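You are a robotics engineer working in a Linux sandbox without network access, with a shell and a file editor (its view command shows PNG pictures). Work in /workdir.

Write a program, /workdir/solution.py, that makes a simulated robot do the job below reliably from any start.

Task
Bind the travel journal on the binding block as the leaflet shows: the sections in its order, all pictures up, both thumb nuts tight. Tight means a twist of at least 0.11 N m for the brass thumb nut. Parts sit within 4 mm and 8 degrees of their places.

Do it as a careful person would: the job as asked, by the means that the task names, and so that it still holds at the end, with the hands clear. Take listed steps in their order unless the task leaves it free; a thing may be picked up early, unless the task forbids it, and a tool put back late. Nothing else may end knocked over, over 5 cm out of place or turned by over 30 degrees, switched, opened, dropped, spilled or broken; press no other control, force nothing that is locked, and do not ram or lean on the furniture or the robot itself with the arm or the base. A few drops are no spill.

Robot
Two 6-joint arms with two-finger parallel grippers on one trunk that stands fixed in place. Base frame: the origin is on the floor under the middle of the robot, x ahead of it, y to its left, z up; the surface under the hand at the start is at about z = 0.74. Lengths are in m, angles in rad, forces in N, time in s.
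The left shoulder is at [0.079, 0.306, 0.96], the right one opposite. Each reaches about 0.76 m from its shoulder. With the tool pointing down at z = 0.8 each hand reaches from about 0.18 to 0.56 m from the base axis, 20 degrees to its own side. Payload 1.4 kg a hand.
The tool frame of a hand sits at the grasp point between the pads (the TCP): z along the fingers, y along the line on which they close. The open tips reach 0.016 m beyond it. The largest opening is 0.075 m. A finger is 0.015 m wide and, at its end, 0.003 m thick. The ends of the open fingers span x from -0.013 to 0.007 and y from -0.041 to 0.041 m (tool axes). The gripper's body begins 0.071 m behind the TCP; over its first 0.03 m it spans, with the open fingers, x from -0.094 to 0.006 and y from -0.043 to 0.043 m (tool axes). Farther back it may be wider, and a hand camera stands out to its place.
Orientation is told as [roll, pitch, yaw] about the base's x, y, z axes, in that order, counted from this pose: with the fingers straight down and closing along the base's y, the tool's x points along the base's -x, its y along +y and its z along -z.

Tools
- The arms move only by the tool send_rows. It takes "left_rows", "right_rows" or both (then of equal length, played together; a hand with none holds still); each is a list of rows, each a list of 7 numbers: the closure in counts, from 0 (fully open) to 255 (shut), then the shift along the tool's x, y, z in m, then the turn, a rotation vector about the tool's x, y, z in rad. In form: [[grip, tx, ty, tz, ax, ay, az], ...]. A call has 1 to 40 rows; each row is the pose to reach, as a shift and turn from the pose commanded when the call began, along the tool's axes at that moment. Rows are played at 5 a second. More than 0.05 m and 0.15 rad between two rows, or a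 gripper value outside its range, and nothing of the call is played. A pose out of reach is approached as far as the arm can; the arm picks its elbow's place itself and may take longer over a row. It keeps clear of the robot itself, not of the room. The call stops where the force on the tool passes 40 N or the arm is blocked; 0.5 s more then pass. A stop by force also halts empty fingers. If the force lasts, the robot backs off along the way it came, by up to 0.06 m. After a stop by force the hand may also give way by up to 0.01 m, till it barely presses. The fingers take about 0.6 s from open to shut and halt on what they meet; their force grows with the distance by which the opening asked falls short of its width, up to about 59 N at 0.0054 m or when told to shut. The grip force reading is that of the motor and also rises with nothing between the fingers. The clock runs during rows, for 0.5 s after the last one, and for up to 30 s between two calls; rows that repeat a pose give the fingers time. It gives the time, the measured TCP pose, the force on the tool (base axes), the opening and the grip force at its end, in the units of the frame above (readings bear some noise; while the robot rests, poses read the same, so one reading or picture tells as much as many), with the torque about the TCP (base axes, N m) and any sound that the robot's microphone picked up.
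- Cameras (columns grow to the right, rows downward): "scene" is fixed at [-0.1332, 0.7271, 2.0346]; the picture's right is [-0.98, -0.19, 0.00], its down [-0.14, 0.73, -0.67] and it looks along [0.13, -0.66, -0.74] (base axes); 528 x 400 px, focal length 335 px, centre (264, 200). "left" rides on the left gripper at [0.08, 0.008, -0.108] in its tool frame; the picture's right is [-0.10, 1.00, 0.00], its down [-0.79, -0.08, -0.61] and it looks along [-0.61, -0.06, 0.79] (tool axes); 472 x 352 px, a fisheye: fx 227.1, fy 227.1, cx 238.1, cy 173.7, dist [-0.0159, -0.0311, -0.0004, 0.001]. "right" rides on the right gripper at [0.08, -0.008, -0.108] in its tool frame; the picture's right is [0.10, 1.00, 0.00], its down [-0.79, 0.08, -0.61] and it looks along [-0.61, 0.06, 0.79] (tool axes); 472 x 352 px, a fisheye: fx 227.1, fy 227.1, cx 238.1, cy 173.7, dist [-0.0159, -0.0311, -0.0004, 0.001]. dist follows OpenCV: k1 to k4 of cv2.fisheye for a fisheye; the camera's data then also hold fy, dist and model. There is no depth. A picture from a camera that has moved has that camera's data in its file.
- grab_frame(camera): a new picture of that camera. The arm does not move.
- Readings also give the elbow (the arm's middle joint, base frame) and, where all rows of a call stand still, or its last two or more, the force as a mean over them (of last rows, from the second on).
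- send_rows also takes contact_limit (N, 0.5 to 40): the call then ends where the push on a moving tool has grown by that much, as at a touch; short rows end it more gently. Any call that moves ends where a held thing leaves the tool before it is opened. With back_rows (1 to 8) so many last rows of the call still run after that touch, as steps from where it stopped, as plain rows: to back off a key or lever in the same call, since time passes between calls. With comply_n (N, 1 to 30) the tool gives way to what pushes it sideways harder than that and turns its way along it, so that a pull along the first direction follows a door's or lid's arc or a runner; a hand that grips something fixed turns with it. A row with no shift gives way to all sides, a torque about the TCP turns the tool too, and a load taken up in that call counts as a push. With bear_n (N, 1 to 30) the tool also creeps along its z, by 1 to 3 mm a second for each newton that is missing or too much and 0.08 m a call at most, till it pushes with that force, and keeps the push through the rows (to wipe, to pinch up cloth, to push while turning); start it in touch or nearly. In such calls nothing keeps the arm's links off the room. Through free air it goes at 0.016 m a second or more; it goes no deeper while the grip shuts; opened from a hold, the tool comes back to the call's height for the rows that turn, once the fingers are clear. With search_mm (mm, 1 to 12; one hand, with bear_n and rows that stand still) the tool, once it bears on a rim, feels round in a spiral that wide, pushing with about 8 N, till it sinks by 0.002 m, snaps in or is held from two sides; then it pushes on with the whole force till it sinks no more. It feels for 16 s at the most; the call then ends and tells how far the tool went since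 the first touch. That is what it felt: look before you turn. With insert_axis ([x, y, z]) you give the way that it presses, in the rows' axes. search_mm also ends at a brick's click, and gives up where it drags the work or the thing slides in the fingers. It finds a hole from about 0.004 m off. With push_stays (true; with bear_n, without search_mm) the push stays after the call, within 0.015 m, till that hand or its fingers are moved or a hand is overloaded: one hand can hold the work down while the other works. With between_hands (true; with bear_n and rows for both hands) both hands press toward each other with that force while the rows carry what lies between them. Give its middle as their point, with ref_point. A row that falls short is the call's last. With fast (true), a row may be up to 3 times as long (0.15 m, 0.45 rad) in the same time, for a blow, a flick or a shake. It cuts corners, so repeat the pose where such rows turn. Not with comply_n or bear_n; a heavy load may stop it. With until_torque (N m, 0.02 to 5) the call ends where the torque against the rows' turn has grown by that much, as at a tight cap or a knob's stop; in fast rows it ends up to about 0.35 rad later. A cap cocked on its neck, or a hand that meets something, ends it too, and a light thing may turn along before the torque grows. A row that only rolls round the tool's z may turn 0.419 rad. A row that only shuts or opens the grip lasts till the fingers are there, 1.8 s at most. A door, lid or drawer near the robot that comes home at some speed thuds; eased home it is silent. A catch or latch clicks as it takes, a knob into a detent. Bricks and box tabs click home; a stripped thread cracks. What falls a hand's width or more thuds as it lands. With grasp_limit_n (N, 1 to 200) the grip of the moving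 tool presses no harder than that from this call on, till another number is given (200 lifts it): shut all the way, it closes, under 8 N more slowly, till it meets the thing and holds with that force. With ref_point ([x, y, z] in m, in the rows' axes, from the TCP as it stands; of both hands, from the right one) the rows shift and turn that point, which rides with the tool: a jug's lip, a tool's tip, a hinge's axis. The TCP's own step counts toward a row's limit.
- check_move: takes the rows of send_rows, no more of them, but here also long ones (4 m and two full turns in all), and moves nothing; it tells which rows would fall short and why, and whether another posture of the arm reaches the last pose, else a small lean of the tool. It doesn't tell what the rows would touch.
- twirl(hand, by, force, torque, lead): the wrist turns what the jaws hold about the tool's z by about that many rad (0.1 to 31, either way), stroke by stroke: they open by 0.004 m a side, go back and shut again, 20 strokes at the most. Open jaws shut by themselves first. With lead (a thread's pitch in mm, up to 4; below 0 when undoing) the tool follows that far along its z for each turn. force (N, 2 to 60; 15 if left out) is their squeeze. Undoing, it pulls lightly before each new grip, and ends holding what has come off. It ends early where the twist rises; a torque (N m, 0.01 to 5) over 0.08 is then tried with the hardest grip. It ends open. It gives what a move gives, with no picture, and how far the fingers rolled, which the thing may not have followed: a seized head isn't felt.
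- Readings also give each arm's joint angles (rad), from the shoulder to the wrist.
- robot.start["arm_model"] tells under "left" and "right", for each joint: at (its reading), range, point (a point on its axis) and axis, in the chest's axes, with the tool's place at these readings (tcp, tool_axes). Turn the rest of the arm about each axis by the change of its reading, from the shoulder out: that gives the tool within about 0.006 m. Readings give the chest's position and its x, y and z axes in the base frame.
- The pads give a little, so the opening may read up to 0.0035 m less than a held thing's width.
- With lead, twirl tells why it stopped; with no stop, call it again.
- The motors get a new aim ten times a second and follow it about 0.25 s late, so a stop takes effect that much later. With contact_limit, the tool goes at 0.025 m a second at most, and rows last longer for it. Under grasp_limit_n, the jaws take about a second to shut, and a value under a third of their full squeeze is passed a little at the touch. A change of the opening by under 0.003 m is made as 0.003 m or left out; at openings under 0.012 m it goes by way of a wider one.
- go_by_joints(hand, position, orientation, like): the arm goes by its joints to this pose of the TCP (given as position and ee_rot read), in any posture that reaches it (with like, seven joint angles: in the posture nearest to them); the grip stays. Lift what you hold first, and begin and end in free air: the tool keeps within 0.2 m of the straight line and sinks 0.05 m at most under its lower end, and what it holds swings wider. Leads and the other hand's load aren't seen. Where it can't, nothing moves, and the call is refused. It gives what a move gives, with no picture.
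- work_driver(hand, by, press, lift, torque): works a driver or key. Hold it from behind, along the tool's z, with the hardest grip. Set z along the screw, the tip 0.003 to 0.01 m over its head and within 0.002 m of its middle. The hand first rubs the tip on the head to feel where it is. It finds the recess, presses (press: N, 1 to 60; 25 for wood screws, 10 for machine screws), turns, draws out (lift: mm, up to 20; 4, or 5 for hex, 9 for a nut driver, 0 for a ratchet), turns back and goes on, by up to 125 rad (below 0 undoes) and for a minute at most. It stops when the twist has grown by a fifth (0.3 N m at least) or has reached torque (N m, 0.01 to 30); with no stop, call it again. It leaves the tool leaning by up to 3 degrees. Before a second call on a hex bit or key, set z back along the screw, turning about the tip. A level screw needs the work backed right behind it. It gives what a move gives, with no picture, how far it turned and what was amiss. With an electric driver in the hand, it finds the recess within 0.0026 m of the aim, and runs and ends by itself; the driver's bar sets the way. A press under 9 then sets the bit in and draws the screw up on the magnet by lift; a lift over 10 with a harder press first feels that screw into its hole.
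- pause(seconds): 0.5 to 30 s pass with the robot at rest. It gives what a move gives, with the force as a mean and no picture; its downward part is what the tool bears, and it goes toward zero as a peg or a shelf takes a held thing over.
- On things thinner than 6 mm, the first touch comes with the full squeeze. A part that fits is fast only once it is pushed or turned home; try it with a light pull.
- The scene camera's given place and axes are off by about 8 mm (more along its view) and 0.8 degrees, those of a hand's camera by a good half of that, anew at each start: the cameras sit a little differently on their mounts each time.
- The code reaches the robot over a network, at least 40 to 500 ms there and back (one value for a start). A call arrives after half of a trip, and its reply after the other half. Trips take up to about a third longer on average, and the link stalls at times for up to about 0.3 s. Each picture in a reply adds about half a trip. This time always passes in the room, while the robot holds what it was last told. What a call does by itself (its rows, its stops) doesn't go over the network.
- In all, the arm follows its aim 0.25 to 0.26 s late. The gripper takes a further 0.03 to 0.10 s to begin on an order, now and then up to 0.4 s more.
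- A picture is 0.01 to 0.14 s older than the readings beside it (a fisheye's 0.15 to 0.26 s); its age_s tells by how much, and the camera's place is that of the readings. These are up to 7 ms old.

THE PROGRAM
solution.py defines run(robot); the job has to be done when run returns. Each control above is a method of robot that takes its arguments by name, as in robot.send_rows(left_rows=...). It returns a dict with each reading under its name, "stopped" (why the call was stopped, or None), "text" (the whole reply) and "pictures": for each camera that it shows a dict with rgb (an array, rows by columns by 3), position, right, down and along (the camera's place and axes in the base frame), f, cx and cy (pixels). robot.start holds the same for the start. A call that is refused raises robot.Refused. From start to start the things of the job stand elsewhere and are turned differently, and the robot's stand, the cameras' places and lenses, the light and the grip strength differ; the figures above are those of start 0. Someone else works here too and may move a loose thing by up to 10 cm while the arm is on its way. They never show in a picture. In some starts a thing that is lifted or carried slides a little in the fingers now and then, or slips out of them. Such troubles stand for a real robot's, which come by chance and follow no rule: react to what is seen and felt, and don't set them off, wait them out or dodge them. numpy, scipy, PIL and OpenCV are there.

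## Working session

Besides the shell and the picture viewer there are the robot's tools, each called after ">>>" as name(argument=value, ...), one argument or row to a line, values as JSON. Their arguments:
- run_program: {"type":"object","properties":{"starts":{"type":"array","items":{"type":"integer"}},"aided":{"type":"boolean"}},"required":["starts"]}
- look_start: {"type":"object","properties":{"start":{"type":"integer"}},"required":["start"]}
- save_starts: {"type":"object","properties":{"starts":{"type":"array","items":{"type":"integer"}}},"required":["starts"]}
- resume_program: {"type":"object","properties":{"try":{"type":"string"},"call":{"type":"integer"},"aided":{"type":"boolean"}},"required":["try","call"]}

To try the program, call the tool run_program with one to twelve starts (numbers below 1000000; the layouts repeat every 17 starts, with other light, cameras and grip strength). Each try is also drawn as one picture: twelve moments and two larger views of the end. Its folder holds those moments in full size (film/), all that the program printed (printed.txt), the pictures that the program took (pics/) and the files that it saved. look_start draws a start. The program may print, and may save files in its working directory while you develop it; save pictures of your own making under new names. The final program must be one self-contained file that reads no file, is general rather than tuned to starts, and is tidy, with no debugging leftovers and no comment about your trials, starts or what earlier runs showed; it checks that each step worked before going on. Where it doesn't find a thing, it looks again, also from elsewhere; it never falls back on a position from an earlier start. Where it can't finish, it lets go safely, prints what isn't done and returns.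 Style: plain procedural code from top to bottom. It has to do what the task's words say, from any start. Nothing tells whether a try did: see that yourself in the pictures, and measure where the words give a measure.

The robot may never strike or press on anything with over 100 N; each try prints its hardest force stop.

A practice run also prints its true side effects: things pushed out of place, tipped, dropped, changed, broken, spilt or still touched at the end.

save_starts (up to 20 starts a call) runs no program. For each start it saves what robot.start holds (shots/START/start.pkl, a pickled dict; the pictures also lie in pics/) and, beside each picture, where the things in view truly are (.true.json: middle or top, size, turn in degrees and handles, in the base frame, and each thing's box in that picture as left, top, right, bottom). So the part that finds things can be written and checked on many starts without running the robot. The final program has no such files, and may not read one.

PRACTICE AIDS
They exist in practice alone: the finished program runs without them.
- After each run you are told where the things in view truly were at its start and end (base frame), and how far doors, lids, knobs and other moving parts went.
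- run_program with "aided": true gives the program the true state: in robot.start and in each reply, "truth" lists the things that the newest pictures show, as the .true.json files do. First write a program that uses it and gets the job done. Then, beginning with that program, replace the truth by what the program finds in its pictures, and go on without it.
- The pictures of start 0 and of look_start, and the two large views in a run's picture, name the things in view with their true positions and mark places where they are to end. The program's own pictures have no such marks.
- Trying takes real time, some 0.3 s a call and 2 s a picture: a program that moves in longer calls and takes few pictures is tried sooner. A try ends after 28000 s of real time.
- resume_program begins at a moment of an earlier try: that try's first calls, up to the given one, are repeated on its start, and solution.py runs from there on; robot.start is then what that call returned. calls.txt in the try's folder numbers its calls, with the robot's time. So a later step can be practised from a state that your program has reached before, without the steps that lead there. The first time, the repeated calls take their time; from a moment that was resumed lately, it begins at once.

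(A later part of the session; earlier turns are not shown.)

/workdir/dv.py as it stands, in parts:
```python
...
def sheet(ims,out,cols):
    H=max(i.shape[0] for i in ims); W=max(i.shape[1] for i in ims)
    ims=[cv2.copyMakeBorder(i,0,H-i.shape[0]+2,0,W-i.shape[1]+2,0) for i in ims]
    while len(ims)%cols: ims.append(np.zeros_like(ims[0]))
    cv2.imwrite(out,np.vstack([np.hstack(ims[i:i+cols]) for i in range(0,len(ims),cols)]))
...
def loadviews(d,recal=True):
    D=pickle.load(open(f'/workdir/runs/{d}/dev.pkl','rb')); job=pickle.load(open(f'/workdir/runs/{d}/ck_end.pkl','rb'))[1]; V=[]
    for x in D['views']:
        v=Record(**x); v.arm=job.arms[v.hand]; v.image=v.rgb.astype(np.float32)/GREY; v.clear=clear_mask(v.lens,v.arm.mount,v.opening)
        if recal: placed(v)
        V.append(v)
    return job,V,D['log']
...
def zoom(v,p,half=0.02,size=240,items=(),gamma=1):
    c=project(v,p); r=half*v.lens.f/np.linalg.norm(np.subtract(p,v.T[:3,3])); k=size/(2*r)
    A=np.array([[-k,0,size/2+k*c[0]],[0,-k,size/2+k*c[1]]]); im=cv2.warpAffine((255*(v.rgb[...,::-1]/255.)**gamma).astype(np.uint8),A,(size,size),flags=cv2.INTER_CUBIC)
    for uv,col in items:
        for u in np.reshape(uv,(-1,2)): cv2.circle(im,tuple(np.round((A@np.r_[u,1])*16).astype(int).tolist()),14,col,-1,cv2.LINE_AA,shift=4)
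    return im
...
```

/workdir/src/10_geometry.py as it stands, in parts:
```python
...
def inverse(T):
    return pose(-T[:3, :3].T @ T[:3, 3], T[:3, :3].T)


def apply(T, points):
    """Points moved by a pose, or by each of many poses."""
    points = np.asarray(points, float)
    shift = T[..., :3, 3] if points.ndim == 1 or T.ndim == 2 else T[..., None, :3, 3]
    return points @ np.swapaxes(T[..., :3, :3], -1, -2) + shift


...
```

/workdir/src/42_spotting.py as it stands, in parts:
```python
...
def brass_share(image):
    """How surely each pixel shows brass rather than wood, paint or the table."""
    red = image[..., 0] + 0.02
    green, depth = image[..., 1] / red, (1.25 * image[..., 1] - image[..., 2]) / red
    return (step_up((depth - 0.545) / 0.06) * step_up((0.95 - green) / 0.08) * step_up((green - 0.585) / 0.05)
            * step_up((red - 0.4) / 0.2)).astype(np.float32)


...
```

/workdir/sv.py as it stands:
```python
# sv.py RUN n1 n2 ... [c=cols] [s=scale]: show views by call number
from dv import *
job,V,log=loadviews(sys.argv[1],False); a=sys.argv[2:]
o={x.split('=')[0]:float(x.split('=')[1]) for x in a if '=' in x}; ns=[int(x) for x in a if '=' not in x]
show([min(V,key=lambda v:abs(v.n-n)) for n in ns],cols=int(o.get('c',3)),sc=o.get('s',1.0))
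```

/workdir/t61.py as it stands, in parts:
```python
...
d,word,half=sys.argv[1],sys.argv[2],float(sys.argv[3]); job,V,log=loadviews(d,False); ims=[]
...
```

```bash
cd /workdir && cat src/40_models.py
```

```text
# ---------------------------------------------------------------- what the things look like

TABLE_Z, REST_Z, BLOCK_Z = 0.74, 0.754, 0.77
SECTION_PAINTS = {"purple": (150, 97, 180), "yellow": (250, 202, 46), "teal": (53, 161, 152), "red": (232, 66, 54),
                  "green": (94, 156, 58), "pink": (262, 182, 199), "blue": (66, 98, 179), "orange": (264, 155, 66)}
PAINTS = dict(SECTION_PAINTS, back=(66, 58, 53), front=(148, 82, 42))
LIKE = {name: like_paint(np.array(colour), spread=0.08) for name, colour in PAINTS.items()}
MATT_PAINTS = dict(PAINTS, pink=(255, 143, 160), orange=(255, 127, 32))
LIKE_NEAR = {name: like_paint(np.array(colour), 0.3, 1.6, 0.08, (0, 45, 70)) if name in SECTION_PAINTS else
             like_paint(np.array(colour), 0.45, 1.6, 0.08, (0, 45, 70, 95, 120)) for name, colour in MATT_PAINTS.items()}
LIKE_WOOD = like_paint(np.array((225, 172, 113)), 0.62, 1.4, 0.07)
LIKE_PAPER = like_paint(np.array((250, 236, 205)), 0.7, 1.4, 0.12)

# A plate is a section or a cover. Its frame lies in the middle of its top, x from the holes to the free end.
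PLATE_HALF = np.array([0.085, 0.0279])
HOLES = np.array([(-0.073, 0.018, 0), (-0.073, -0.018, 0)])
NEAR_SIGHT = 0.16  # within this distance the paper in a section's side shows apart from its paint
PICTURES = dict({name: (-0.0225, 0.0783, -0.0203, 0.0203) for name in SECTION_PAINTS}, front=(0.0377, 0.0725, -0.024, 0.024))


def thickness(name):
    return 0.004 if name in SECTION_PAINTS else 0.0035


def box_edges(u0, u1, v0, v1, z, sense, like, sigma=0.35, trim=0.002):
    """The four sides of a level rectangle; sense is 1 where like() rates its inside and -1 its outside."""
    return [line_edge((u0 + trim, v0, z), (u1 - trim, v0, z), (0, -sense, 0), like, sigma=sigma),
            line_edge((u0 + trim, v1, z), (u1 - trim, v1, z), (0, sense, 0), like, sigma=sigma),
            line_edge((u0, v0 + trim, z), (u0, v1 - trim, z), (-sense, 0, 0), like, sigma=sigma),
            line_edge((u1, v0 + trim, z), (u1, v1 - trim, z), (sense, 0, 0), like, sigma=sigma)]


def plate_outline(name, holes=True):
    like, (length, width) = LIKE_NEAR[name], PLATE_HALF

    def outline(eye):
        edges = box_edges(-length, length, -width, width, 0, 1, like)
        for edge in edges:
            facing = (eye - edge.points[0]) @ edge.outward[0] / max(eye[2], 0.01)
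            if facing > 0:
                edge.sigma = 0.35 + min(1.5 * facing, 1.0)
                if name == "back":
                    edge.points[:, 2] = -0.003
                elif name != "front":
                    blurred = np.linalg.norm(eye - edge.points, axis=1) > NEAR_SIGHT * facing / np.hypot(1, facing)
                    edge.points[:, 2] = np.where(blurred, -0.003 * (edge.points[:, 0] > -0.05), -0.0005)
        if holes:
            edges += [arc_edge(hole, 0.0033, np.arange(8) * np.pi / 4, -1, like, 0.5) for hole in HOLES]
        if name in PICTURES:
            edges += box_edges(*PICTURES[name], 0, -1, like)
        return edges
    return outline


def plate_marks(name):
    points = patch(-0.081, 0.081, -0.024, 0.024)
    marks = [(LIKE[name], border(-0.092, 0.092, -0.036, 0.036), -0.7)]
    if name in PICTURES:
        u0, u1, _, v1 = PICTURES[name]
        printed = (points[:, 0] > u0 - 0.002) & (points[:, 0] < u1 + 0.002) & (np.abs(points[:, 1]) < v1 + 0.002)
        marks.append((LIKE[name], points[printed][::2], -0.4))
        points = points[~printed]
    return [(LIKE[name], points, 1.0)] + marks


# The block's frame is that of a plate's underside when the plate lies in its place.
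BLOCK_HALF, BLOCK_BASE = np.array([0.102, 0.05]), -0.012
POCKET = pose((-0.073, 0, -0.004))
POCKET_HALF = np.array([0.0099, 0.028])
SWATCHES = np.array([(-0.0801 + 0.02405 * k, -0.0407, BLOCK_BASE + 0.0004) for k in range(8)])


def facing(edges, eye, least):
    """Those edges whose outer side the eye is on."""
    return [e for e in edges if (eye - e.points[0]) @ e.outward[0] > least]


def block_outline(bare):
    def outline(eye):
        length, width = BLOCK_HALF
        rim = box_edges(-length, length, -width, width, BLOCK_BASE - 0.0005, 1, like_brighter)[1:]
        edges = [e for e in rim if not facing([e], eye, 0.004)]
        for u, v, z in SWATCHES:
            edges += box_edges(u - 0.0068, u + 0.0068, v - 0.0058, v + 0.0058, z, -1, like_brighter, 0.4)
        if bare:
            (u, _, _), (du, dv) = POCKET[:3, 3], POCKET_HALF
            edges += facing(box_edges(u - du, u + du, -dv, dv, 0, -1, like_brighter, 0.3), eye, 0.004)
            edges += facing(box_edges(-0.09, 0, -0.03, 0.03, 0, 1, like_brighter, 0.3)[2:3], eye, 0.02)
        return edges
    return outline


def block_marks():
    digits = SWATCHES - (0.012, 0, 0)
    return [(LIKE_WOOD, patch(-0.096, 0.096, -0.022, 0.044, 0.011), 1.0), (LIKE_WOOD, SWATCHES, -0.3),
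            (LIKE_PAPER, np.vstack([digits + (0, v, 0) for v in (-0.004, 0.004)]), 0.4),
            (LIKE_WOOD, border(-0.115, 0.115, -0.063, 0.063), -0.8)]


# The bar's frame lies in the middle of its underside, a nut's and a washer's in their middle; z is the bore.
BAR_HALF, BAR_THICKNESS, BAR_CENTRE = np.array([0.009, 0.027]), 0.004, 0.014
POST_Y, POST_RADIUS, POST_TOP, POST_FLAT = 0.018, 0.0027, 0.06, 0.0012
NUT_RADIUS, NUT_HEIGHT = 0.0073, 0.013
WASHER_RADIUS, WASHER_HEIGHT = 0.009, 0.005
RING_SIZE = {"nut": (NUT_RADIUS, NUT_HEIGHT / 2), "washer": (WASHER_RADIUS, WASHER_HEIGHT / 2)}


def box_corners(low, high):
    return np.array([(x, y, z) for x in (low[0], high[0]) for y in (low[1], high[1]) for z in (low[2], high[2])])


def rod_edges(centre, radius, z0, z1, eye, like, sigma=0.35):
    """The two sides of an upright rod as the eye sees them."""
    across = np.cross(UP, unit((eye - centre) * (1, 1, 0)))
    return [line_edge(centre + s * radius * across + z0 * UP, centre + s * radius * across + z1 * UP, s * across,
                      like, 0.003, sigma) for s in (1, -1)]


def arc_toward(eye, count, span):
    return np.arctan2(eye[1], eye[0]) + np.linspace(-span, span, count)


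def post_edges(eye, lowest):
    edges = []
    for y in (POST_Y, -POST_Y):
        foot, tip = np.array([0, y, 0]), np.array([0, y, POST_TOP])
        across = unit(np.cross(UP, eye - tip))
        tip = tip + 0.7 * POST_FLAT * np.cross(UP, across) * np.sign(eye[2] - POST_TOP)
        edges += rod_edges(foot, POST_RADIUS, lowest, POST_TOP - 0.005, eye, like_brass)
        edges.append(line_edge(tip - 0.0007 * across, tip + 0.0007 * across, np.cross(eye - tip, across), like_any))
    return edges


def behind_base(eye, point):
    crossing = point + (eye - point) * (point[2] - BAR_THICKNESS / 2) / (point[2] - eye[2])
    return (np.abs(crossing[:2]) < BAR_HALF).all()


def bar_outline(eye):
    edges = [edge for edge in post_edges(eye, 0.012) if eye[2] > 0 or not behind_base(eye, edge.points.mean(0))]
    face, back = (BAR_THICKNESS, 0) if eye[2] > 0 else (0, BAR_THICKNESS)
    for edge in box_edges(-BAR_HALF[0], BAR_HALF[0], -BAR_HALF[1], BAR_HALF[1], face, 1, like_shiny, trim=0.0025):
        steep = (eye - edge.points[0]) @ edge.outward[0] / abs(eye[2])
        if steep > 0:
            edge.points[:, 2] = back if steep > 1.2 else 0.7 * face + 0.3 * back
            edge.sigma = 0.35 + min(steep, 0.6)
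        edges.append(edge)
    return edges


def nut_outline(eye):
    end = np.copysign(NUT_HEIGHT / 2, eye[2])
    edges = rod_edges(np.zeros(3), NUT_RADIUS, -0.005, 0.005, eye, like_brass, 0.5)
    edges.append(arc_edge((0, 0, end), NUT_RADIUS, arc_toward(-eye, 13, 1.35), 1, like_brass))
    edges.append(arc_edge((0, 0, -end), NUT_RADIUS, arc_toward(eye, 9, 1.35), 1, like_brass, 0.7))
    if abs(unit(eye)[2]) > 0.5:
        edges.append(arc_edge((0, 0, end), 0.0028, np.arange(10) * np.pi / 5, -1, like_brighter))
    return edges


def washer_outline(eye):
    face, steep = np.copysign(WASHER_HEIGHT / 2, eye[2]) * UP, abs(unit(eye)[2])
    hole = [arc_edge(face, 0.0034, arc_toward(-eye, 9, 1.9), -1, like_brighter)] if steep > 0.3 else []
    if steep > 0.45:
        return hole + [arc_edge(face, WASHER_RADIUS, arc_toward(-eye, 24, 3.01), 1, like_any)]
    return (hole + rod_edges(np.zeros(3), WASHER_RADIUS, -0.0015, 0.0015, eye, like_any)
            + [arc_edge(side * face, WASHER_RADIUS, arc_toward(-side * eye, 11, 1.2), 1, like_any) for side in (1, -1)])


def kind_of(name):
    return "plate" if name in PAINTS else name.split()[-1]


def outline_of(name):
    if name in PAINTS:
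        return plate_outline(name)
    return {"block": block_outline(True), "bar": bar_outline, "nut": nut_outline, "washer": washer_outline}[kind_of(name)]


def boxes_of(name):
    """Boxes, each as its lowest and highest corner, that hold a thing."""
    if name in PAINTS:
        return [(np.r_[-PLATE_HALF, -thickness(name)], np.r_[PLATE_HALF, 0])]
    if name == "block":
        return [(np.r_[-BLOCK_HALF, TABLE_Z - BLOCK_Z], np.r_[BLOCK_HALF, BLOCK_BASE]),
                ((-0.09, -0.034, BLOCK_BASE), (-0.057, 0.034, 0)), ((-0.057, -0.022, BLOCK_BASE), (0.087, 0.022, 0))]
    if name == "bar":
        return [(np.r_[-BAR_HALF, 0], np.r_[BAR_HALF, BAR_THICKNESS])] + [
            ((-POST_RADIUS, y - POST_RADIUS, 0), (POST_RADIUS, y + POST_RADIUS, POST_TOP)) for y in (POST_Y, -POST_Y)]
    half = np.array(RING_SIZE[kind_of(name)])[[0, 0, 1]]
    return [(-half, half)]


def corners_of(name):
    return np.vstack([box_corners(*box) for box in boxes_of(name)])


def paint_misses(colour):
    """How unlike each paint a colour is, allowing for more or less light and for sheen."""
    gains, sheens = [a.reshape(-1, 1) for a in np.meshgrid(np.geomspace(0.55, 1.7, 40), np.arange(-30, 61, 5))]
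    odd = (np.log(gains[:, 0]) / 0.2) ** 2 + (sheens[:, 0] / 15) ** 2
    return {name: ((((np.clip(gains * paint + sheens, 0, 255) - colour) / (4 + 0.025 * colour)) ** 2).sum(1) + odd).min()
            for name, paint in PAINTS.items()}


def colour_at(view, points):
    """The middle colour at those points that the view shows, or None."""
    pixels = project(view, points)
    shown = sample(view.clear, pixels) > 0.99
    return np.median(sample(view.image, pixels)[shown], 0) * GREY if shown.sum() >= 4 else None


def has_paint(view, T, name):
    colour = colour_at(view, apply(T, plate_marks(name)[0][1]))
    misses = paint_misses(colour) if colour is not None else None
    return misses is not None and misses[name] < min(misses.values()) + 3


def spot_flat(view, name, z, spread):
    """Looks all over a picture for the block or a plate that lies at about this height."""
    plan = from_above(view, z + (BLOCK_BASE / 2 if name == "block" else 0), 0.0025)
    marks, fits = block_marks() if name == "block" else plate_marks(name), []
    yaws, count, slips = np.arange(48) * np.pi / 24, 2, [(0, 0, 0)]
    if name == "back":  # it looks alike from both ends, and much like its own shadow
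        yaws, count, slips = yaws[:24], 3, patch(-0.015, 0.015, -0.012, 0.012, 0.013)
    for T in match_pattern(plan, marks, yaws, count):
        T[2, 3] = z
        fits += [fit_outline(view, T @ pose(slip), outline_of(name), spread, (10, 7, 5, 3, 2, 2)) for slip in slips]
    fits = [fit for fit in fits if fit.support > 0.6 and fit.seen > 0.55 and (name == "block" or has_paint(view, fit.T, name))]
    return max(fits, key=worth, default=None)
```

```bash
cd /workdir && python sv.py 039_start96 118 120 124 127 132 138 140 144 148 c=3 s=1.0; python - <<'E'
from dv import *
job,V,log=loadviews('039_start96',False)
for v in V:
    if 118<=v.n<=140:
        t=[x for x in v.truth if 'bar' in x['name']]
        T=None if v.held is None else v.T@inverse(v.mount)@v.held[1]
        print(v.n,v.tag,[ (k,x[k]) for x in t for k in x if k in('centre','size','yaw','tilt')], None if T is None else (np.round(apply(T,(0,0,0.03))*1e3,1),np.round(T[:3,2],2)))
E
```

```text
118 look_at: [('centre', [0.419, 0.112, 0.754]), ('size', [0.018, 0.054, 0.059]), ('yaw', 12.0), ('tilt', 117)] None
120 pick: [('centre', [0.419, 0.112, 0.754]), ('size', [0.018, 0.054, 0.059]), ('yaw', 12.0), ('tilt', 117)] None
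124 pick: [('centre', [0.42, 0.111, 0.771]), ('size', [0.018, 0.054, 0.059]), ('yaw', 12.0), ('tilt', 117)] (array([421.9, 110.4, 774.4]), array([ 0.97,  0.2 , -0.13]))
127 look_at_block: [('centre', [0.354, 0.063, 0.823]), ('size', [0.018, 0.054, 0.059]), ('yaw', 90.0), ('tilt', 37)] (array([356.6,  65.5, 819.2]), array([ 0.01, -0.31,  0.95]))
129 look_at_block: [('centre', [0.354, 0.115, 0.828]), ('size', [0.018, 0.054, 0.059]), ('yaw', 90.0), ('tilt', 38)] (array([355.3, 117.9, 826. ]), array([ 0.02, -0.32,  0.95]))
132 put_down: [('centre', [0.356, 0.062, 0.818]), ('size', [0.018, 0.054, 0.059]), ('yaw', 90.0), ('tilt', 37)] (array([356.7,  64.8, 815.3]), array([ 0.03, -0.31,  0.95]))
138 look_at: [('centre', [0.368, 0.04, 0.775]), ('size', [0.018, 0.054, 0.059]), ('yaw', -82.0), ('tilt', 99)] None
140 look_at: [('centre', [0.368, 0.04, 0.775]), ('size', [0.018, 0.054, 0.059]), ('yaw', -82.0), ('tilt', 99)] None
```

View /workdir/v/a.png

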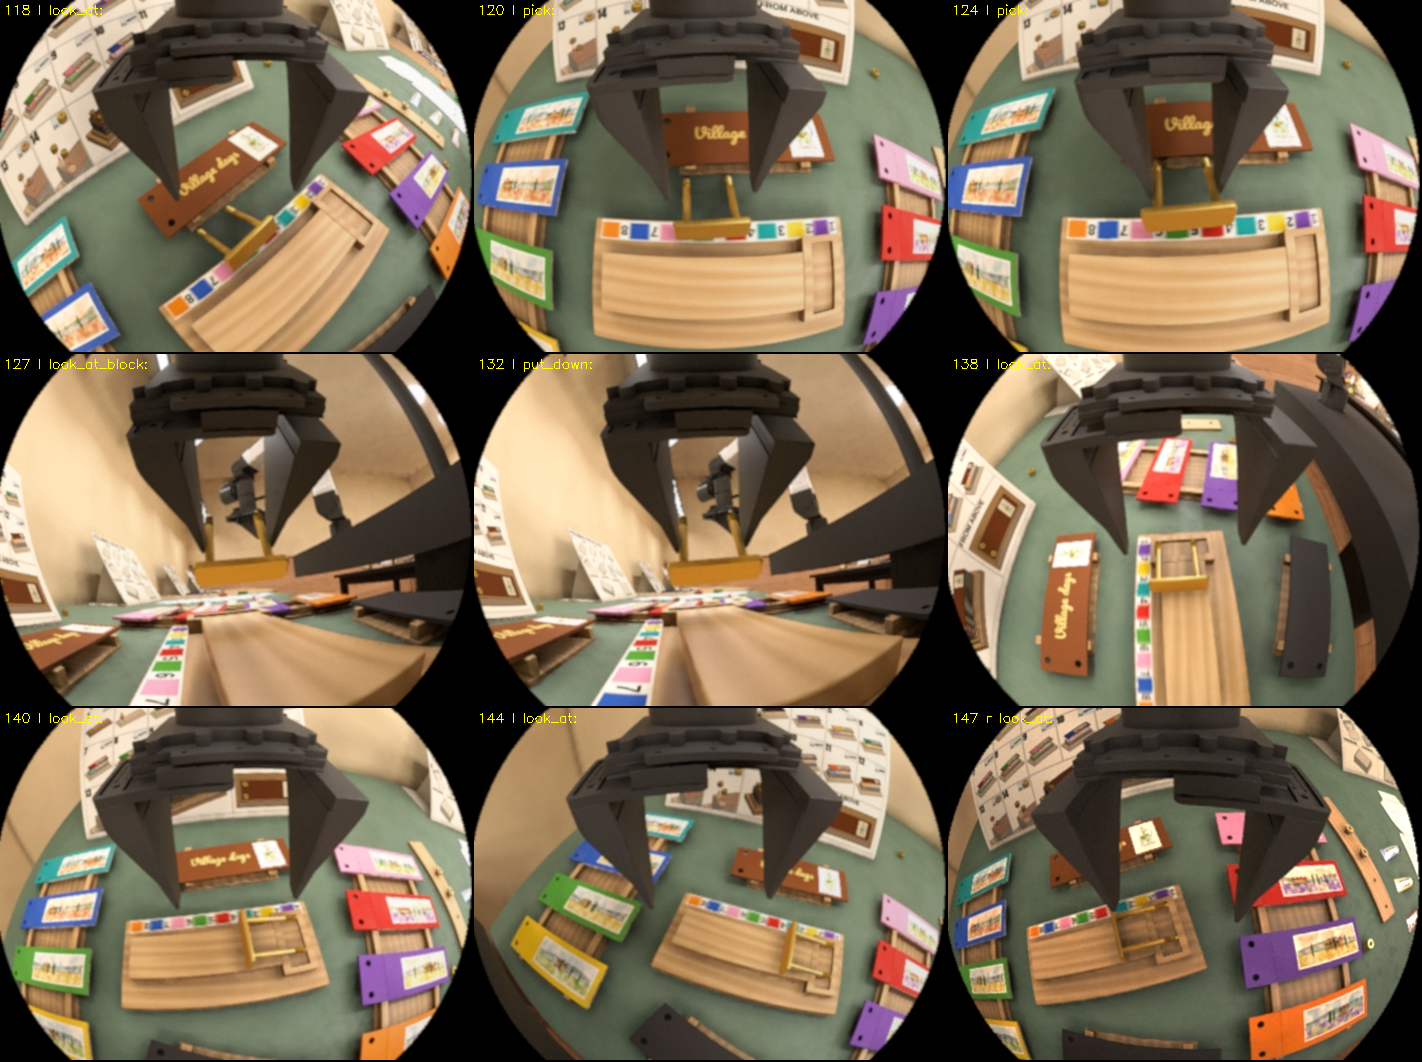

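```bash
cd /workdir && for f in runs/03[3-9]_start*/trace.txt; do echo -n "$(basename $(dirname $f)): "; awk '/ set_bar/{on=1} /checkpoint 1$/{on=0} on&&/too_high/{printf "%.1f ", $NF*1000} on&&/rub_in/{printf "[%s] ", $NF} on&&/bar_is_seated ->/{printf "SEATED=%s | ", $NF}' $f; echo; done | cut -c1-200
```

```text
033_start12: -3.6 [True] SEATED=True | 
033_start13: -0.9 -5.2 [True] SEATED=True | 
033_start15: -1.1 -0.9 -1.3 -1.4 -1.3 -1.3 -1.3 -1.8 -1.3 -1.3 -1.3 -1.3 -1.3 -1.4 -1.8 [False] -0.1 -4.4 [True] SEATED=True | 
033_start4: 
033_start5: 0.1 -0.2 0.1 0.2 -0.6 -0.2 0.1 -0.4 -0.6 -0.2 -0.7 -0.5 -0.6 -0.8 -0.6 [False] 1.1 -4.4 [True] SEATED=True | 
033_start7: -4.0 [True] SEATED=True | 
033_start8: -4.6 [True] SEATED=True | 
033_start9: 
034_start0: -2.4 -4.3 [True] SEATED=True | 
034_start11: 
034_start12: -0.9 -4.2 [True] SEATED=True | 
034_start14: -1.2 -0.8 -0.2 -0.7 -0.6 -0.7 -0.0 -4.0 [True] SEATED=True | 
034_start3: -1.3 -2.8 [True] SEATED=False | 0.7 -2.9 [True] SEATED=True | 
034_start4: 
034_start6: -0.3 -3.8 [True] SEATED=True | 
034_start9: -3.4 -3.8 [True] SEATED=True | 
035_start51: -2.3 0.1 -0.9 -0.1 -0.8 0.1 -1.1 -0.2 [False] 0.3 -0.1 0.2 -0.8 -0.4 -0.5 -0.2 [False] -2.7 [True] SEATED=True | 
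035_start52: -0.6 -3.7 [True] SEATED=True | 
035_start53: -0.2 -3.3 [True] SEATED=True | 
035_start54: -0.8 -3.4 [True] SEATED=True | 
035_start55: -0.9 -3.4 [True] SEATED=True | 
035_start57: -1.0 -4.4 [True] SEATED=True | 
035_start61: -0.8 -3.9 [True] SEATED=True | 
035_start62: -1.1 0.0 0.4 0.5 0.4 -0.2 -0.0 0.0 [False] 0.7 0.4 0.5 0.4 -0.2 -0.3 -0.2 [False] -3.5 [True] SEATED=True | 
035_start65: -0.9 -4.1 [True] SEATED=True | 
035_start67: -1.1 -3.2 [True] SEATED=True | 
036_start51: 
037_start51: 
038_start68: -1.0 -3.8 [True] SEATED=True | 
038_start70: -1.1 -2.9 [True] SEATED=True | 
038_start71: -0.5 -0.3 -0.2 -0.4 -0.3 -0.4 -0.2 -0.3 [False] -0.4 -0.7 -0.9 -0.8 -0.9 -0.6 -0.8 [False] -4.9 [True] SEATED=True | 
038_start72: 
038_start73: -0.5 -3.4 [True] SEATED=True | 
038_start75: -1.0 -0.5 -0.8 -1.4 -1.0 -1.1 -1.1 -1.6 [False] -1.6 -2.0 -4.5 [True] SEATED=True | 
038_start76: -4.1 -3.3 [True] SEATED=True | 
038_start77: 2.4 -0.2 -0.3 -0.2 -0.2 -0.9 -0.2 -0.9 [False] -4.1 [True] SEATED=True | 
038_start79: 0.1 -4.2 [True] SEATED=True | 
038_start80: -1.8 -3.0 [True] SEATED=True | 
038_start81: -0.8 -3.6 [True] SEATED=True | 
038_start83: 0.7 -3.9 [True] SEATED=True | 
039_start100: -0.2 -2.0 -2.4 -2.4 -2.2 -2.2 -2.7 [True] SEATED=False | 
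039_start85: -0.4 -4.1 [True] SEATED=True | 
039_start86: -0.4 -4.2 [True] SEATED=True | 
039_start87: -0.6 -3.0 [True] SEATED=True | 
039_start89: -1.1 -4.2 [True] SEATED=True | 
039_start90: -0.7 -4.1 [True] SEATED=True | 
039_start92: -1.5 -0.4 0.3 -0.8 -0.7 -0.8 -0.4 -0.5 [False] -4.5 [True] SEATED=True | 
039_start93: -0.2 -4.5 [True] SEATED=True | 
039_start95: 0.3 -0.6 -1.0 -4.7 [True] SEATED=True | 
039_start96: -0.2 -3.6 [True] SEATED=False | 
039_start97: -1.7 -4.1 [True] SEATED=True | 
039_start98: -0.5 -0.4 0.4 0.3 -0.2 -0.2 -0.6 -0.7 [False] -4.0 [True] SEATED=True | 
```

```bash
cd /workdir && cat > t70.py <<'E'
from dv import *
ims=[]
for run,ns in (('039_start96',(138,140,144,147)),('039_start100',(83,86,88,96))):
    job,V,log=loadviews(run,False)
    for n in ns:
        v=min(V,key=lambda v:abs(v.n-n)); c=[x for x in v.truth if 'bar' in x['name']][0]['centre']
        a=zoom(v,np.array(c),0.06,240)
        s=Record(**{**vars(v),'rgb':np.repeat((brass_share(v.image)*255).astype(np.uint8)[...,None],3,2)})
        im=v.image; red=im[...,0]+0.02; d=(1.25*im[...,1]-im[...,2])/red
        s2=Record(**{**vars(v),'rgb':np.repeat((np.clip((d-0.4)/0.35,0,1)*255).astype(np.uint8)[...,None],3,2)})
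        ims+= [a,zoom(s,np.array(c),0.06,240),zoom(s2,np.array(c),0.06,240)]
sheet(ims,'v/a.png',6)
E
python t70.py
```

```text
(no output)
```

View /workdir/v/a.png

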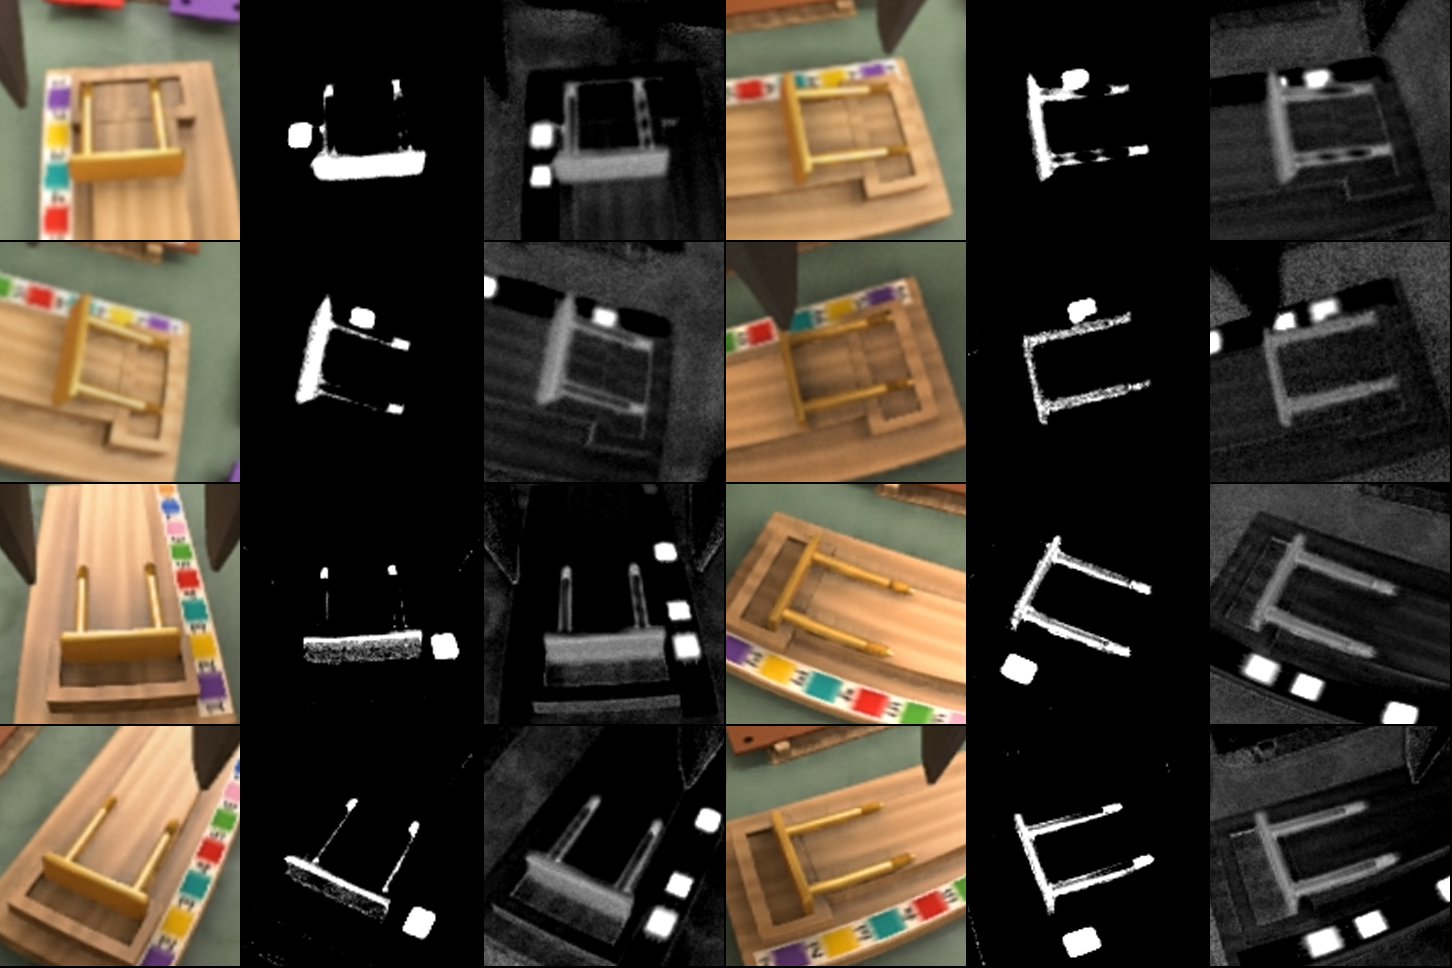

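```bash
cd /workdir && sed -n '/^7[0-9]\|^8[0-3]/p' runs/039_start100/calls.txt | head -16 | cut -c1-100; cat > solution.py <<'E'
import pickle
def run(robot):
    r=robot.pause(seconds=0.5)
    p=robot.grab_frame(camera='left')
    pickle.dump((r,p),open('x.pkl','wb'))
    print([t for t in p['truth'] if 'bar' in t['name']])
E
grep -v "fit_outline\|swing" runs/039_start86/trace.txt | sed -n '/checkpoint 14/,$p' | head -150 | cut -c1-130
```

```text
70 212.0 s grab_frame
71 215.1 s send_rows
72 216.6 s send_rows
73 218.0 s send_rows
74 220.7 s send_rows
75 223.9 s send_rows
76 228.0 s send_rows
77 231.9 s send_rows
78 236.1 s send_rows
79 240.3 s send_rows
80 246.5 s send_rows
81 248.2 s send_rows
82 250.7 s send_rows
83 251.0 s grab_frame
 367    835 ## checkpoint 14
 367    835 put_nut second nut [-73. -18.   0.]
 367    835  inspect_small second nut
 369    841   fit_small  -> fit s0.61 v1.00 m0.50 <515.4 -369.5 748.1 y-107.7 l90.0>
 372    849   fit_small  -> fit s0.96 v1.00 m0.86 <515.0 -370.9 746.4 y3.3 l90.0>
 372    849   inspect_small -> True
 372    849  plan_move  -> R c3.2 p[0. 0. 0.] t50 r0 y0 via<336.0 -72.0 752.5 y120.0 l8.6>
 372    849  pick second nut R c3.2 p[0. 0. 0.] t50 r0 y0 via<336.0 -72.0 752.5 y120.0 l8.6>
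 374    859   fit_small  -> fit s0.34 v1.00 m0.30 <515.0 -370.6 746.1 y-0.5 l89.1>
 374    859   see second nut -> None
 374    859   pick -> False
 374    859  inspect_small second nut
 376    866   fit_small  -> fit s0.89 v1.00 m0.74 <515.2 -370.7 747.1 y-3.2 l89.1>
 378    873   fit_small  -> fit s0.79 v1.00 m0.67 <515.3 -371.6 746.5 y8.6 l90.0>
 378    873   inspect_small -> True
 378    873  plan_move  -> R c2.3 p[0. 0. 0.] t50 r0 y0 via<336.0 -72.0 752.5 y120.0 l8.6>
 378    873  pick second nut R c2.3 p[0. 0. 0.] t50 r0 y0 via<336.0 -72.0 752.5 y120.0 l8.6>
 380    882   fit_small  -> fit s0.37 v1.00 m0.37 <512.0 -372.1 745.7 y19.0 l89.6>
 380    882   see second nut -> None
 380    882   pick -> False
 380    882  inspect_small second nut
 382    889   fit_small  -> fit s0.57 v1.00 m0.51 <515.9 -372.2 746.8 y-4.7 l89.6>
 384    896   fit_small  -> fit s0.86 v1.00 m0.73 <515.3 -371.6 746.6 y5.6 l90.0>
 384    896   inspect_small -> True
 384    896  plan_move  -> R c5.0 p[0. 0. 0.] t50 r-0 y-0 via<270.2 4.8 756.5 y120.0 l8.6>
 384    896  pick second nut R c5.0 p[0. 0. 0.] t50 r-0 y-0 via<270.2 4.8 756.5 y120.0 l8.6>
 386    906   fit_small  -> fit s0.32 v1.00 m0.14 <516.2 -371.0 748.1 y-0.1 l87.2>
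 386    906   see second nut -> None
 387    909   feel_floor  -> <530.6 -371.3 742.8 y-0.0 l87.1>
 388    912   settle  -> 0.5577
 389    914   shut -> 12.6
 391    916   see_held  -> 0
 391    916   pick -> True
 391    916  put_down 
 394    926   see_held  -> 0
 397    933  inspect_small second nut
 400    940   fit_small  -> fit s0.66 v1.00 m0.66 <270.0 6.4 751.0 y-60.1 l0.0>
 403    951   fit_small  -> fit s0.55 v1.00 m0.55 <269.6 8.2 749.9 y-60.1 l0.0>
 403    951   inspect_small -> True
 403    951  plan_move  -> L c0.3 p[0. 0. 0.] t-10 r0 y45
 403    951  pick second nut L c0.3 p[0. 0. 0.] t-10 r0 y45
 406    958   fit_small  -> fit s0.53 v1.00 m0.53 <268.7 7.9 750.5 y-0.3 l2.2>
 406    958   see second nut -> <268.7 7.9 750.5 y-0.3 l2.2>
 407    962   feel_floor  -> <268.4 7.7 751.3 y-0.3 l2.2>
 409    966   settle  -> 0.728
 410    968   shut -> 15.4
 412    970   see_held  -> 0
 412    970   pick -> True
 412    970  feel_nut L .
 415    978   too_high  -> -0.002338
 415    978   see_held  -> 0
 417    982  see_held  -> 0.0004986
 417    982  see block 0.12 -> <421.0 20.5 769.6 y-90.1 l0.0>
 417    982  look_at_block  -> (,<421.0 20.5 769.6 y-90.1 l0.0>)
 418    984  settle  -> 0.4721
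 419    988  too_high  -> -0.0008492
 419    988  too_high  -> -0.0008492
 421    991  see_held  -> 6.231e-05
 421    991  see block 0.12 -> <419.9 19.9 770.0 y-90.1 l0.0>
 421    991  look_at_block  -> (,<420.1 20.6 770.0 y-90.2 l0.0>)
 423    995  settle  -> 0.8867
 424    998  too_high  -> -0.0006754
 424    998  too_high  -> -0.0006754
 426   1001  see_held  -> 0
 426   1001  see block 0.12 -> <420.9 20.2 769.7 y-90.2 l0.0>
 426   1001  look_at_block  -> (,<420.2 21.4 769.8 y-90.2 l0.0>)
 427   1004  settle  -> 0.6394
 428   1007  too_high  -> -0.0006834
 428   1007  too_high  -> -0.0006834
 430   1010  see_held  -> 0.0001067
 430   1010  see block 0.12 -> <420.8 20.1 769.5 y-90.2 l0.0>
 430   1010  look_at_block  -> (,<420.2 21.2 769.7 y-90.2 l0.0>)
 437   1020  settle  -> 0.9673
 438   1024  too_high  -> -0.001061
 438   1024  too_high  -> -0.001061
 440   1027  see_held  -> 0
 440   1027  see block 0.12 -> <420.7 20.6 769.2 y-90.1 l0.0>
 440   1027  look_at_block  -> (,<420.7 20.6 769.2 y-90.1 l0.0>)
 443   1032  settle  -> 0.8774
 444   1036  too_high  -> -0.0006802
 444   1036  too_high  -> -0.0006802
 446   1039  see_held  -> 7.535e-05
 446   1039  see block 0.12 -> <420.3 21.0 769.1 y-90.1 l0.0>
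 446   1039  look_at_block  -> (,<420.3 21.5 769.4 y-90.1 l0.0>)
 452   1048  settle  -> 0.8656
 453   1050  too_high  -> -0.0006391
 453   1050  too_high  -> -0.0006391
 455   1054  see_held  -> 0.0001692
 455   1054  see block 0.12 -> <420.8 20.3 769.4 y-90.1 l0.0>
 455   1054  look_at_block  -> (,<420.5 21.0 769.6 y-90.2 l0.0>)
 457   1058  settle  -> 0.6071
 458   1061  too_high  -> -0.0005172
 458   1061  too_high  -> -0.0005172
 460   1064  see_held  -> 0
 460   1064  see block 0.12 -> <419.8 20.2 769.3 y-90.2 l0.0>
 460   1064  look_at_block  -> (,<419.8 20.2 769.3 y-90.2 l0.0>)
 464   1071  settle  -> 0.3656
 465   1074  too_high  -> -0.0005434
 465   1074  too_high  -> -0.0005434
 467   1077  see_held  -> 0
 467   1077  see block 0.12 -> <420.8 20.9 769.1 y-90.0 l0.0>
 467   1077  look_at_block  -> (,<420.8 21.1 769.4 y-90.1 l0.0>)
 468   1080  settle  -> 0.9793
 469   1083  too_high  -> -0.0001846
 469   1083  too_high  -> -0.0001846
 471   1086  see_held  -> 0
 471   1086  see block 0.12 -> <420.9 20.6 769.4 y-90.2 l0.0>
 471   1086  look_at_block  -> (,<420.1 21.4 769.6 y-90.2 l0.0>)
 472   1089  settle  -> 0.5906
 473   1092  too_high  -> -0.000438
 473   1092  too_high  -> -0.000438
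 473   1092  !! put_nut: the second nut does not go over its post
 473   1092 free_hands 
 475   1097  plan_move  -> L c0.4 p[0. 0. 0.] t-10 r-0 y45 via<270.2 4.8 755.5 y0.0 l0.0>
 475   1097  put_down 
 477   1102   see_held  -> 0
 481   1110 put_nut second nut [-73. -18.   0.]
 481   1110  plan_move  -> L c0.2 p[0. 0. 0.] t0 r0 y45
 481   1110  pick second nut L c0.2 p[0. 0. 0.] t0 r0 y45
 484   1115   fit_small  -> fit s0.58 v1.00 m0.58 <270.3 6.2 750.9 y0.5 l0.0>
 484   1115   see second nut -> <270.3 6.2 750.9 y0.5 l0.0>
 485   1118   feel_floor  -> <270.1 6.1 751.4 y0.5 l0.0>
 486   1121   settle  -> 0.4768
 487   1123   shut -> 15.7
 489   1125   see_held  -> 0.0002707
 489   1125   pick -> True
 489   1125  feel_nut L .
 492   1133   too_high  -> -0.001894
 492   1133   see_held  -> 0
 494   1137  see_held  -> 0
 494   1137  see block 0.12 -> <420.7 20.9 769.5 y-90.0 l0.0>
 494   1137  look_at_block  -> (,<420.7 20.9 769.5 y-90.0 l0.0>)
 501   1147  settle  -> 2.168
 502   1150  too_high  -> -0.0003808
 502   1150  too_high  -> -0.0003808
 504   1153  see_held  -> 0
 504   1153  see block 0.12 -> <420.8 20.3 769.5 y-90.1 l0.0>
 504   1153  look_at_block  -> (,<421.2 21.2 769.7 y-90.1 l0.0>)
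 508   1160  settle  -> 0.7087
 509   1163  too_high  -> -0.001087
 509   1163  too_high  -> -0.001087
 511   1166  see_held  -> 0
 511   1166  see block 0.12 -> <419.8 20.4 769.5 y-90.1 l0.0>
 511   1166  look_at_block  -> (,<419.9 21.1 769.7 y-90.1 l0.0>)
 518   1176  settle  -> 0.1406
 519   1179  too_high  -> -0.001069
 519   1179  too_high  -> -0.001069
 521   1182  see_held  -> 0
 521   1182  see block 0.12 -> <420.4 20.1 769.3 y-90.0 l0.0>
 521   1182  look_at_block  -> (,<421.1 21.1 769.7 y-90.1 l0.0>)
```

>>> resume_program(
  try="039_start100",
  call=80,
  aided=true,
)

```text
start 100: the program ran to its end; ended at 249 s after 2 calls; force stops 0; side effects: tj bar is still touched; picture: runs/040_start100/film.png
truly, at the start (base frame, m): binding block middle [0.518, 0.042, 0.755], turned -99.0 degrees; brass post bar middle [0.594, -0.406, 0.77], turned -69.0 degrees; black back cover middle [0.363, 0.032, 0.756], turned -103.0 degrees; purple journal section middle [0.459, -0.2, 0.756], turned -84.0 degrees; yellow journal section middle [0.364, 0.246, 0.756], turned -84.0 degrees; teal journal section middle [0.627, 0.272, 0.756], turned -84.0 degrees; red journal section middle [0.547, -0.191, 0.756], turned -84.0 degrees; green journal section middle [0.452, 0.255, 0.756], turned -84.0 degrees; pink journal section middle [0.634, -0.182, 0.756], turned -84.0 degrees; blue journal section middle [0.539, 0.263, 0.756], turned -84.0 degrees; orange journal section middle [0.372, -0.209, 0.756], turned -84.0 degrees; brown front cover middle [0.655, 0.013, 0.756], turned -94.0 degrees; leather washer middle [0.485, -0.338, 0.758], turned 90.0 degrees; brass thumb nut middle [0.34, -0.087, 0.746], turned 32.0 degrees; brass thumb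 nut middle [0.427, -0.395, 0.746], turned 144.0 degrees; drying rest middle [0.363, 0.032, 0.747], turned -103.0 degrees
truly, at the end (base frame, m): binding block middle [0.518, 0.042, 0.755], turned -99.0 degrees; brass post bar middle [0.529, 0.116, 0.799], turned -99.0 degrees; black back cover middle [0.363, 0.032, 0.756], turned -103.0 degrees; purple journal section middle [0.459, -0.2, 0.756], turned -84.0 degrees; yellow journal section middle [0.364, 0.246, 0.756], turned -84.0 degrees; teal journal section middle [0.627, 0.272, 0.756], turned -84.0 degrees; red journal section middle [0.547, -0.191, 0.756], turned -84.0 degrees; green journal section middle [0.452, 0.255, 0.756], turned -84.0 degrees; pink journal section middle [0.634, -0.182, 0.756], turned -84.0 degrees; blue journal section middle [0.539, 0.263, 0.756], turned -84.0 degrees; orange journal section middle [0.372, -0.209, 0.756], turned -84.0 degrees; brown front cover middle [0.655, 0.013, 0.756], turned -94.0 degrees; leather washer middle [0.485, -0.338, 0.758], turned 90.0 degrees; leather washer middle [0.535, -0.338, 0.758], turned 90.0 degrees; brass thumb nut middle [0.34, -0.087, 0.746], turned 32.0 degrees; brass thumb nut middle [0.427, -0.395, 0.746], turned 144.0 degrees
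[{'name': 'brass post bar', 'centre': [0.529, 0.116, 0.799], 'size': [0.018, 0.054, 0.059], 'yaw': -99.0, 'tilt': 2, 'foot_top_z': [0.77, 0.829]}]
```

```bash
cd /workdir && cat t61.py; python - <<'E'
from dv import *
job,V,log=loadviews('039_start86',False)
last=None
for v in V:
    if v.n>=367:
        t=[x for x in v.truth if 'nut' in x['name'] and abs(x['centre'][0]-0.44)+abs(x['centre'][1]-0.093)>0.01]
        s=str([(x['centre'],x.get('tilt'),x.get('yaw')) for x in t])
        if s!=last and (v.n<425 or v.held is None): print(v.n,v.tag,s)
        last=s
E
grep -v "fit_outline\|swing\|too_high\|settle\|see block\|look_at_block\|see_held" runs/039_start86/trace.txt | awk '$1>=535' | head -60 | cut -c1-120
```

```text
from dv import *
# zoomed views of given calls around the true place of a thing: t61.py RUN word half n1 n2 ...
d,word,half=sys.argv[1],sys.argv[2],float(sys.argv[3]); job,V,log=loadviews(d,False); ims=[]
for n in map(int,sys.argv[4:]):
    v=[v for v in V if v.n==n][0]
    if ',' in word: c=np.array(eval(word))
    else:
        ts=[t for t in v.truth if word in t['name']]; tool=tool_at(v.arm,v.q)
        print(n,[(t['centre'],t.get('tilt')) for t in ts], 'held',None if v.held is None else np.round((tool@v.held[1])[:3,3]*1e3,1))
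        c=np.array(min(ts,key=lambda t:np.linalg.norm(np.subtract(t['centre'],apply(tool,PAD_POINT))))['centre']) if ts else apply(tool,PAD_POINT)
    im=zoom(v,c,half,300,gamma=0.7); cv2.putText(im,f'{n} {v.tag}'[:34],(3,14),0,0.45,(0,255,255),1); ims.append(im)
sheet(ims,'v/a.png',4)
367 checking_views:first nut []
369 look_at:second nut [([0.516, -0.371, 0.748], 90, -1.0)]
391 pick:second nut [([0.515, -0.371, 0.766], 90, -2.0)]
394 put_down:second nut [([0.268, 0.007, 0.786], 90, -60.0)]
400 look_at:second nut [([0.269, 0.007, 0.752], 90, -62.0)]
412 pick:second nut [([0.268, 0.008, 0.769], 90, -45.0)]
415 feel_height:second nut [([0.42, 0.05, 0.816], 88, -29.0)]
417 look_at_block:second nut [([0.407, 0.1, 0.851], 88, -30.0)]
421 look_at_block:second nut [([0.407, 0.1, 0.852], 89, -30.0)]
484 pick:second nut [([0.27, 0.004, 0.752], 90, -45.0)]
540 checking_views:second nut [([0.305, 0.115, 0.748], 90, -76.0)]
579 look_at:second nut [([0.339, 0.061, 0.748], 90, -180.0)]
668 pick:second nut [([0.336, 0.061, 0.748], 90, -165.0)]
744 pick:second nut [([0.336, 0.059, 0.748], 90, -165.0)]
830 pick:second nut [([0.337, 0.061, 0.748], 90, -165.0)]
 540   1218  fit_small  -> fit s0.29 v1.00 m0.12 <401.5 95.0 825.9 y-90.0 l0.0>
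 543   1223  fit_small  -> fit s0.32 v1.00 m0.13 <401.9 96.2 825.9 y-90.0 l0.0>
 545   1228  fit_small  -> fit s0.34 v1.00 m0.01 <397.3 94.6 826.5 y-90.3 l0.0>
 545   1228  !! put_nut: the second nut is not on its post
 545   1228 free_hands 
 547   1232 put_nut second nut [-73. -18.   0.]
 547   1232  inspect_small second nut
 549   1234   fit_small  -> fit s0.00 v0.18 m0.00 <399.1 95.8 828.2 y14.9 l0.1>
 551   1240   fit_small  -> fit s0.71 v1.00 m0.59 <305.6 115.3 746.5 y40.2 l90.0>
 551   1240   inspect_small -> True
 551   1240  plan_move  -> L c2.0 p[0. 0. 0.] t45 r0 y180 via<312.0 108.0 752.5 y-120.0 l8.6>
 551   1240  pick second nut L c2.0 p[0. 0. 0.] t45 r0 y180 via<312.0 108.0 752.5 y-120.0 l8.6>
 553   1250   fit_small  -> fit s0.39 v1.00 m0.39 <304.0 116.0 746.5 y110.9 l84.8>
 553   1250   see second nut -> None
 553   1250   pick -> False
 553   1250  inspect_small second nut
 555   1255   fit_small  -> fit s0.45 v1.00 m0.45 <304.7 113.1 746.5 y105.1 l84.8>
 557   1262   fit_small  -> fit s0.54 v1.00 m0.48 <303.9 116.0 747.8 y107.8 l90.0>
 557   1262   inspect_small -> True
 557   1262  plan_move  -> L c2.2 p[0. 0. 0.] t-20 r-0 y180 via<336.0 0.0 752.5 y-60.0 l8.6>
 557   1262  pick second nut L c2.2 p[0. 0. 0.] t-20 r-0 y180 via<336.0 0.0 752.5 y-60.0 l8.6>
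 559   1272   fit_small  -> fit s0.32 v1.00 m0.32 <303.1 114.3 747.3 y-88.2 l78.1>
 559   1272   see second nut -> None
 559   1272   pick -> False
 559   1272  inspect_small second nut
 561   1277   fit_small  -> fit s0.71 v1.00 m0.71 <304.4 115.6 746.7 y-78.7 l78.1>
 563   1284   fit_small  -> fit s0.61 v1.00 m0.49 <305.4 114.7 747.9 y-83.0 l78.1>
 563   1284   inspect_small -> True
 563   1284  plan_move  -> L c4.7 p[0. 0. 0.] t5 r0 y1 via<336.0 60.0 752.3 y-90.0 l90.0>
 563   1284  pick second nut L c4.7 p[0. 0. 0.] t5 r0 y1 via<336.0 60.0 752.3 y-90.0 l90.0>
 565   1291   fit_small  -> fit s0.53 v1.00 m0.53 <305.4 115.3 747.2 y-7.2 l88.4>
 565   1291   see second nut -> <305.4 115.3 747.2 y-7.2 l88.4>
 566   1294   feel_floor  -> <304.9 115.3 747.9 y-7.2 l88.4>
 568   1299   shut -> 15.4
 570   1301   pick -> True
 570   1301  put_down 
 576   1318  inspect_small second nut
 579   1323   fit_small  -> fit s0.45 v1.00 m0.45 <337.4 60.7 747.1 y-170.1 l90.0>
 581   1329   fit_small  -> fit s0.55 v1.00 m0.54 <336.2 61.2 744.7 y-0.6 l0.0>
 581   1329   inspect_small -> True
 581   1329  plan_move  -> L c0.0 p[0. 0. 0.] t0 r0 y-90
 581   1329  pick second nut L c0.0 p[0. 0. 0.] t0 r0 y-90
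 583   1336   fit_small  -> fit s0.53 v1.00 m0.53 <337.4 60.2 746.9 y-0.2 l0.0>
 583   1336   see second nut -> <337.4 60.2 746.9 y-0.2 l0.0>
 584   1340   feel_floor  -> <337.4 60.2 746.8 y-0.2 l0.0>
 587   1346   shut -> 15.4
 589   1348   pick -> True
 589   1348  feel_nut L .
 656   1481  !! put_nut: the second nut does not go over its post
 656   1481 free_hands 
 658   1485  plan_move  -> L c0.1 p[0. 0. 0.] t0 r-0 y-90 via<336.0 60.0 751.5 y15.0 l0.0>
 658   1485  put_down 
 665   1503 put_nut second nut [-73. -18.   0.]
 665   1503  plan_move  -> L c0.0 p[0. 0. 0.] t0 r0 y-105
 665   1503  pick second nut L c0.0 p[0. 0. 0.] t0 r0 y-105
 668   1508   fit_small  -> fit s0.53 v1.00 m0.53 <335.2 60.8 746.6 y15.2 l0.0>
 668   1508   see second nut -> <335.2 60.8 746.6 y15.2 l0.0>
 669   1512   feel_floor  -> <335.2 60.9 746.8 y15.2 l0.0>
 671   1516   shut -> 15.4
 673   1518   pick -> True
```

```bash
cd /workdir && python t61.py 039_start86 nut 0.025 369 372 374 380 386 391 400 403 406 412 417 551 553 555 579 581 > /dev/null; cat > t71.py <<'E'
import glob,re,collections
for kind in ('nut','washer'):
    L=[]
    for f in sorted(glob.glob('runs/03[3-9]_start*/trace.txt')):
        cur=None
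        for line in open(f):
            m=re.search(r' pick (first|second) (nut|washer) ',line)
            if m: cur=m.group(2); lying=None
            elif re.search(r' pick \w+ [LR] ',line) or 'tighten' in line or 'square' in line: cur=None
            m=re.search(r'see (first|second) \w+ -> <.* l([\d.]+)>',line)
            if m and cur: lying=float(m.group(2))>45
            m=re.search(r'shut -> ([\d.]+)',line)
            if m and cur==kind: L.append((float(m.group(1)),lying,f.split('/')[1])); cur=None
    print(kind,'upright',sorted(collections.Counter(w for w,l,f in L if l is False).items()))
    print(kind,'lying',[(w,f) for w,l,f in L if l is not False])
E
python t71.py
```

```text
nut upright [(0.0, 1), (14.5, 1), (14.6, 1), (14.7, 9), (14.8, 27), (14.9, 8), (15.0, 17), (15.1, 16), (15.2, 23), (15.3, 10), (15.4, 10), (15.5, 1), (15.7, 1)]
nut lying [(13.0, '035_start52'), (15.3, '035_start52'), (15.1, '035_start52'), (15.2, '035_start53'), (12.6, '039_start86'), (15.4, '039_start86'), (15.1, '039_start95')]
washer upright [(0.0, 1), (16.0, 36), (16.1, 6), (16.2, 5), (16.3, 3), (16.4, 11), (16.5, 7), (16.6, 16), (16.7, 2), (16.8, 17), (16.9, 4), (17.0, 11), (17.1, 19), (17.2, 22), (17.3, 13), (17.4, 4)]
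washer lying [(4.8, '035_start51'), (16.0, '037_start51')]
```

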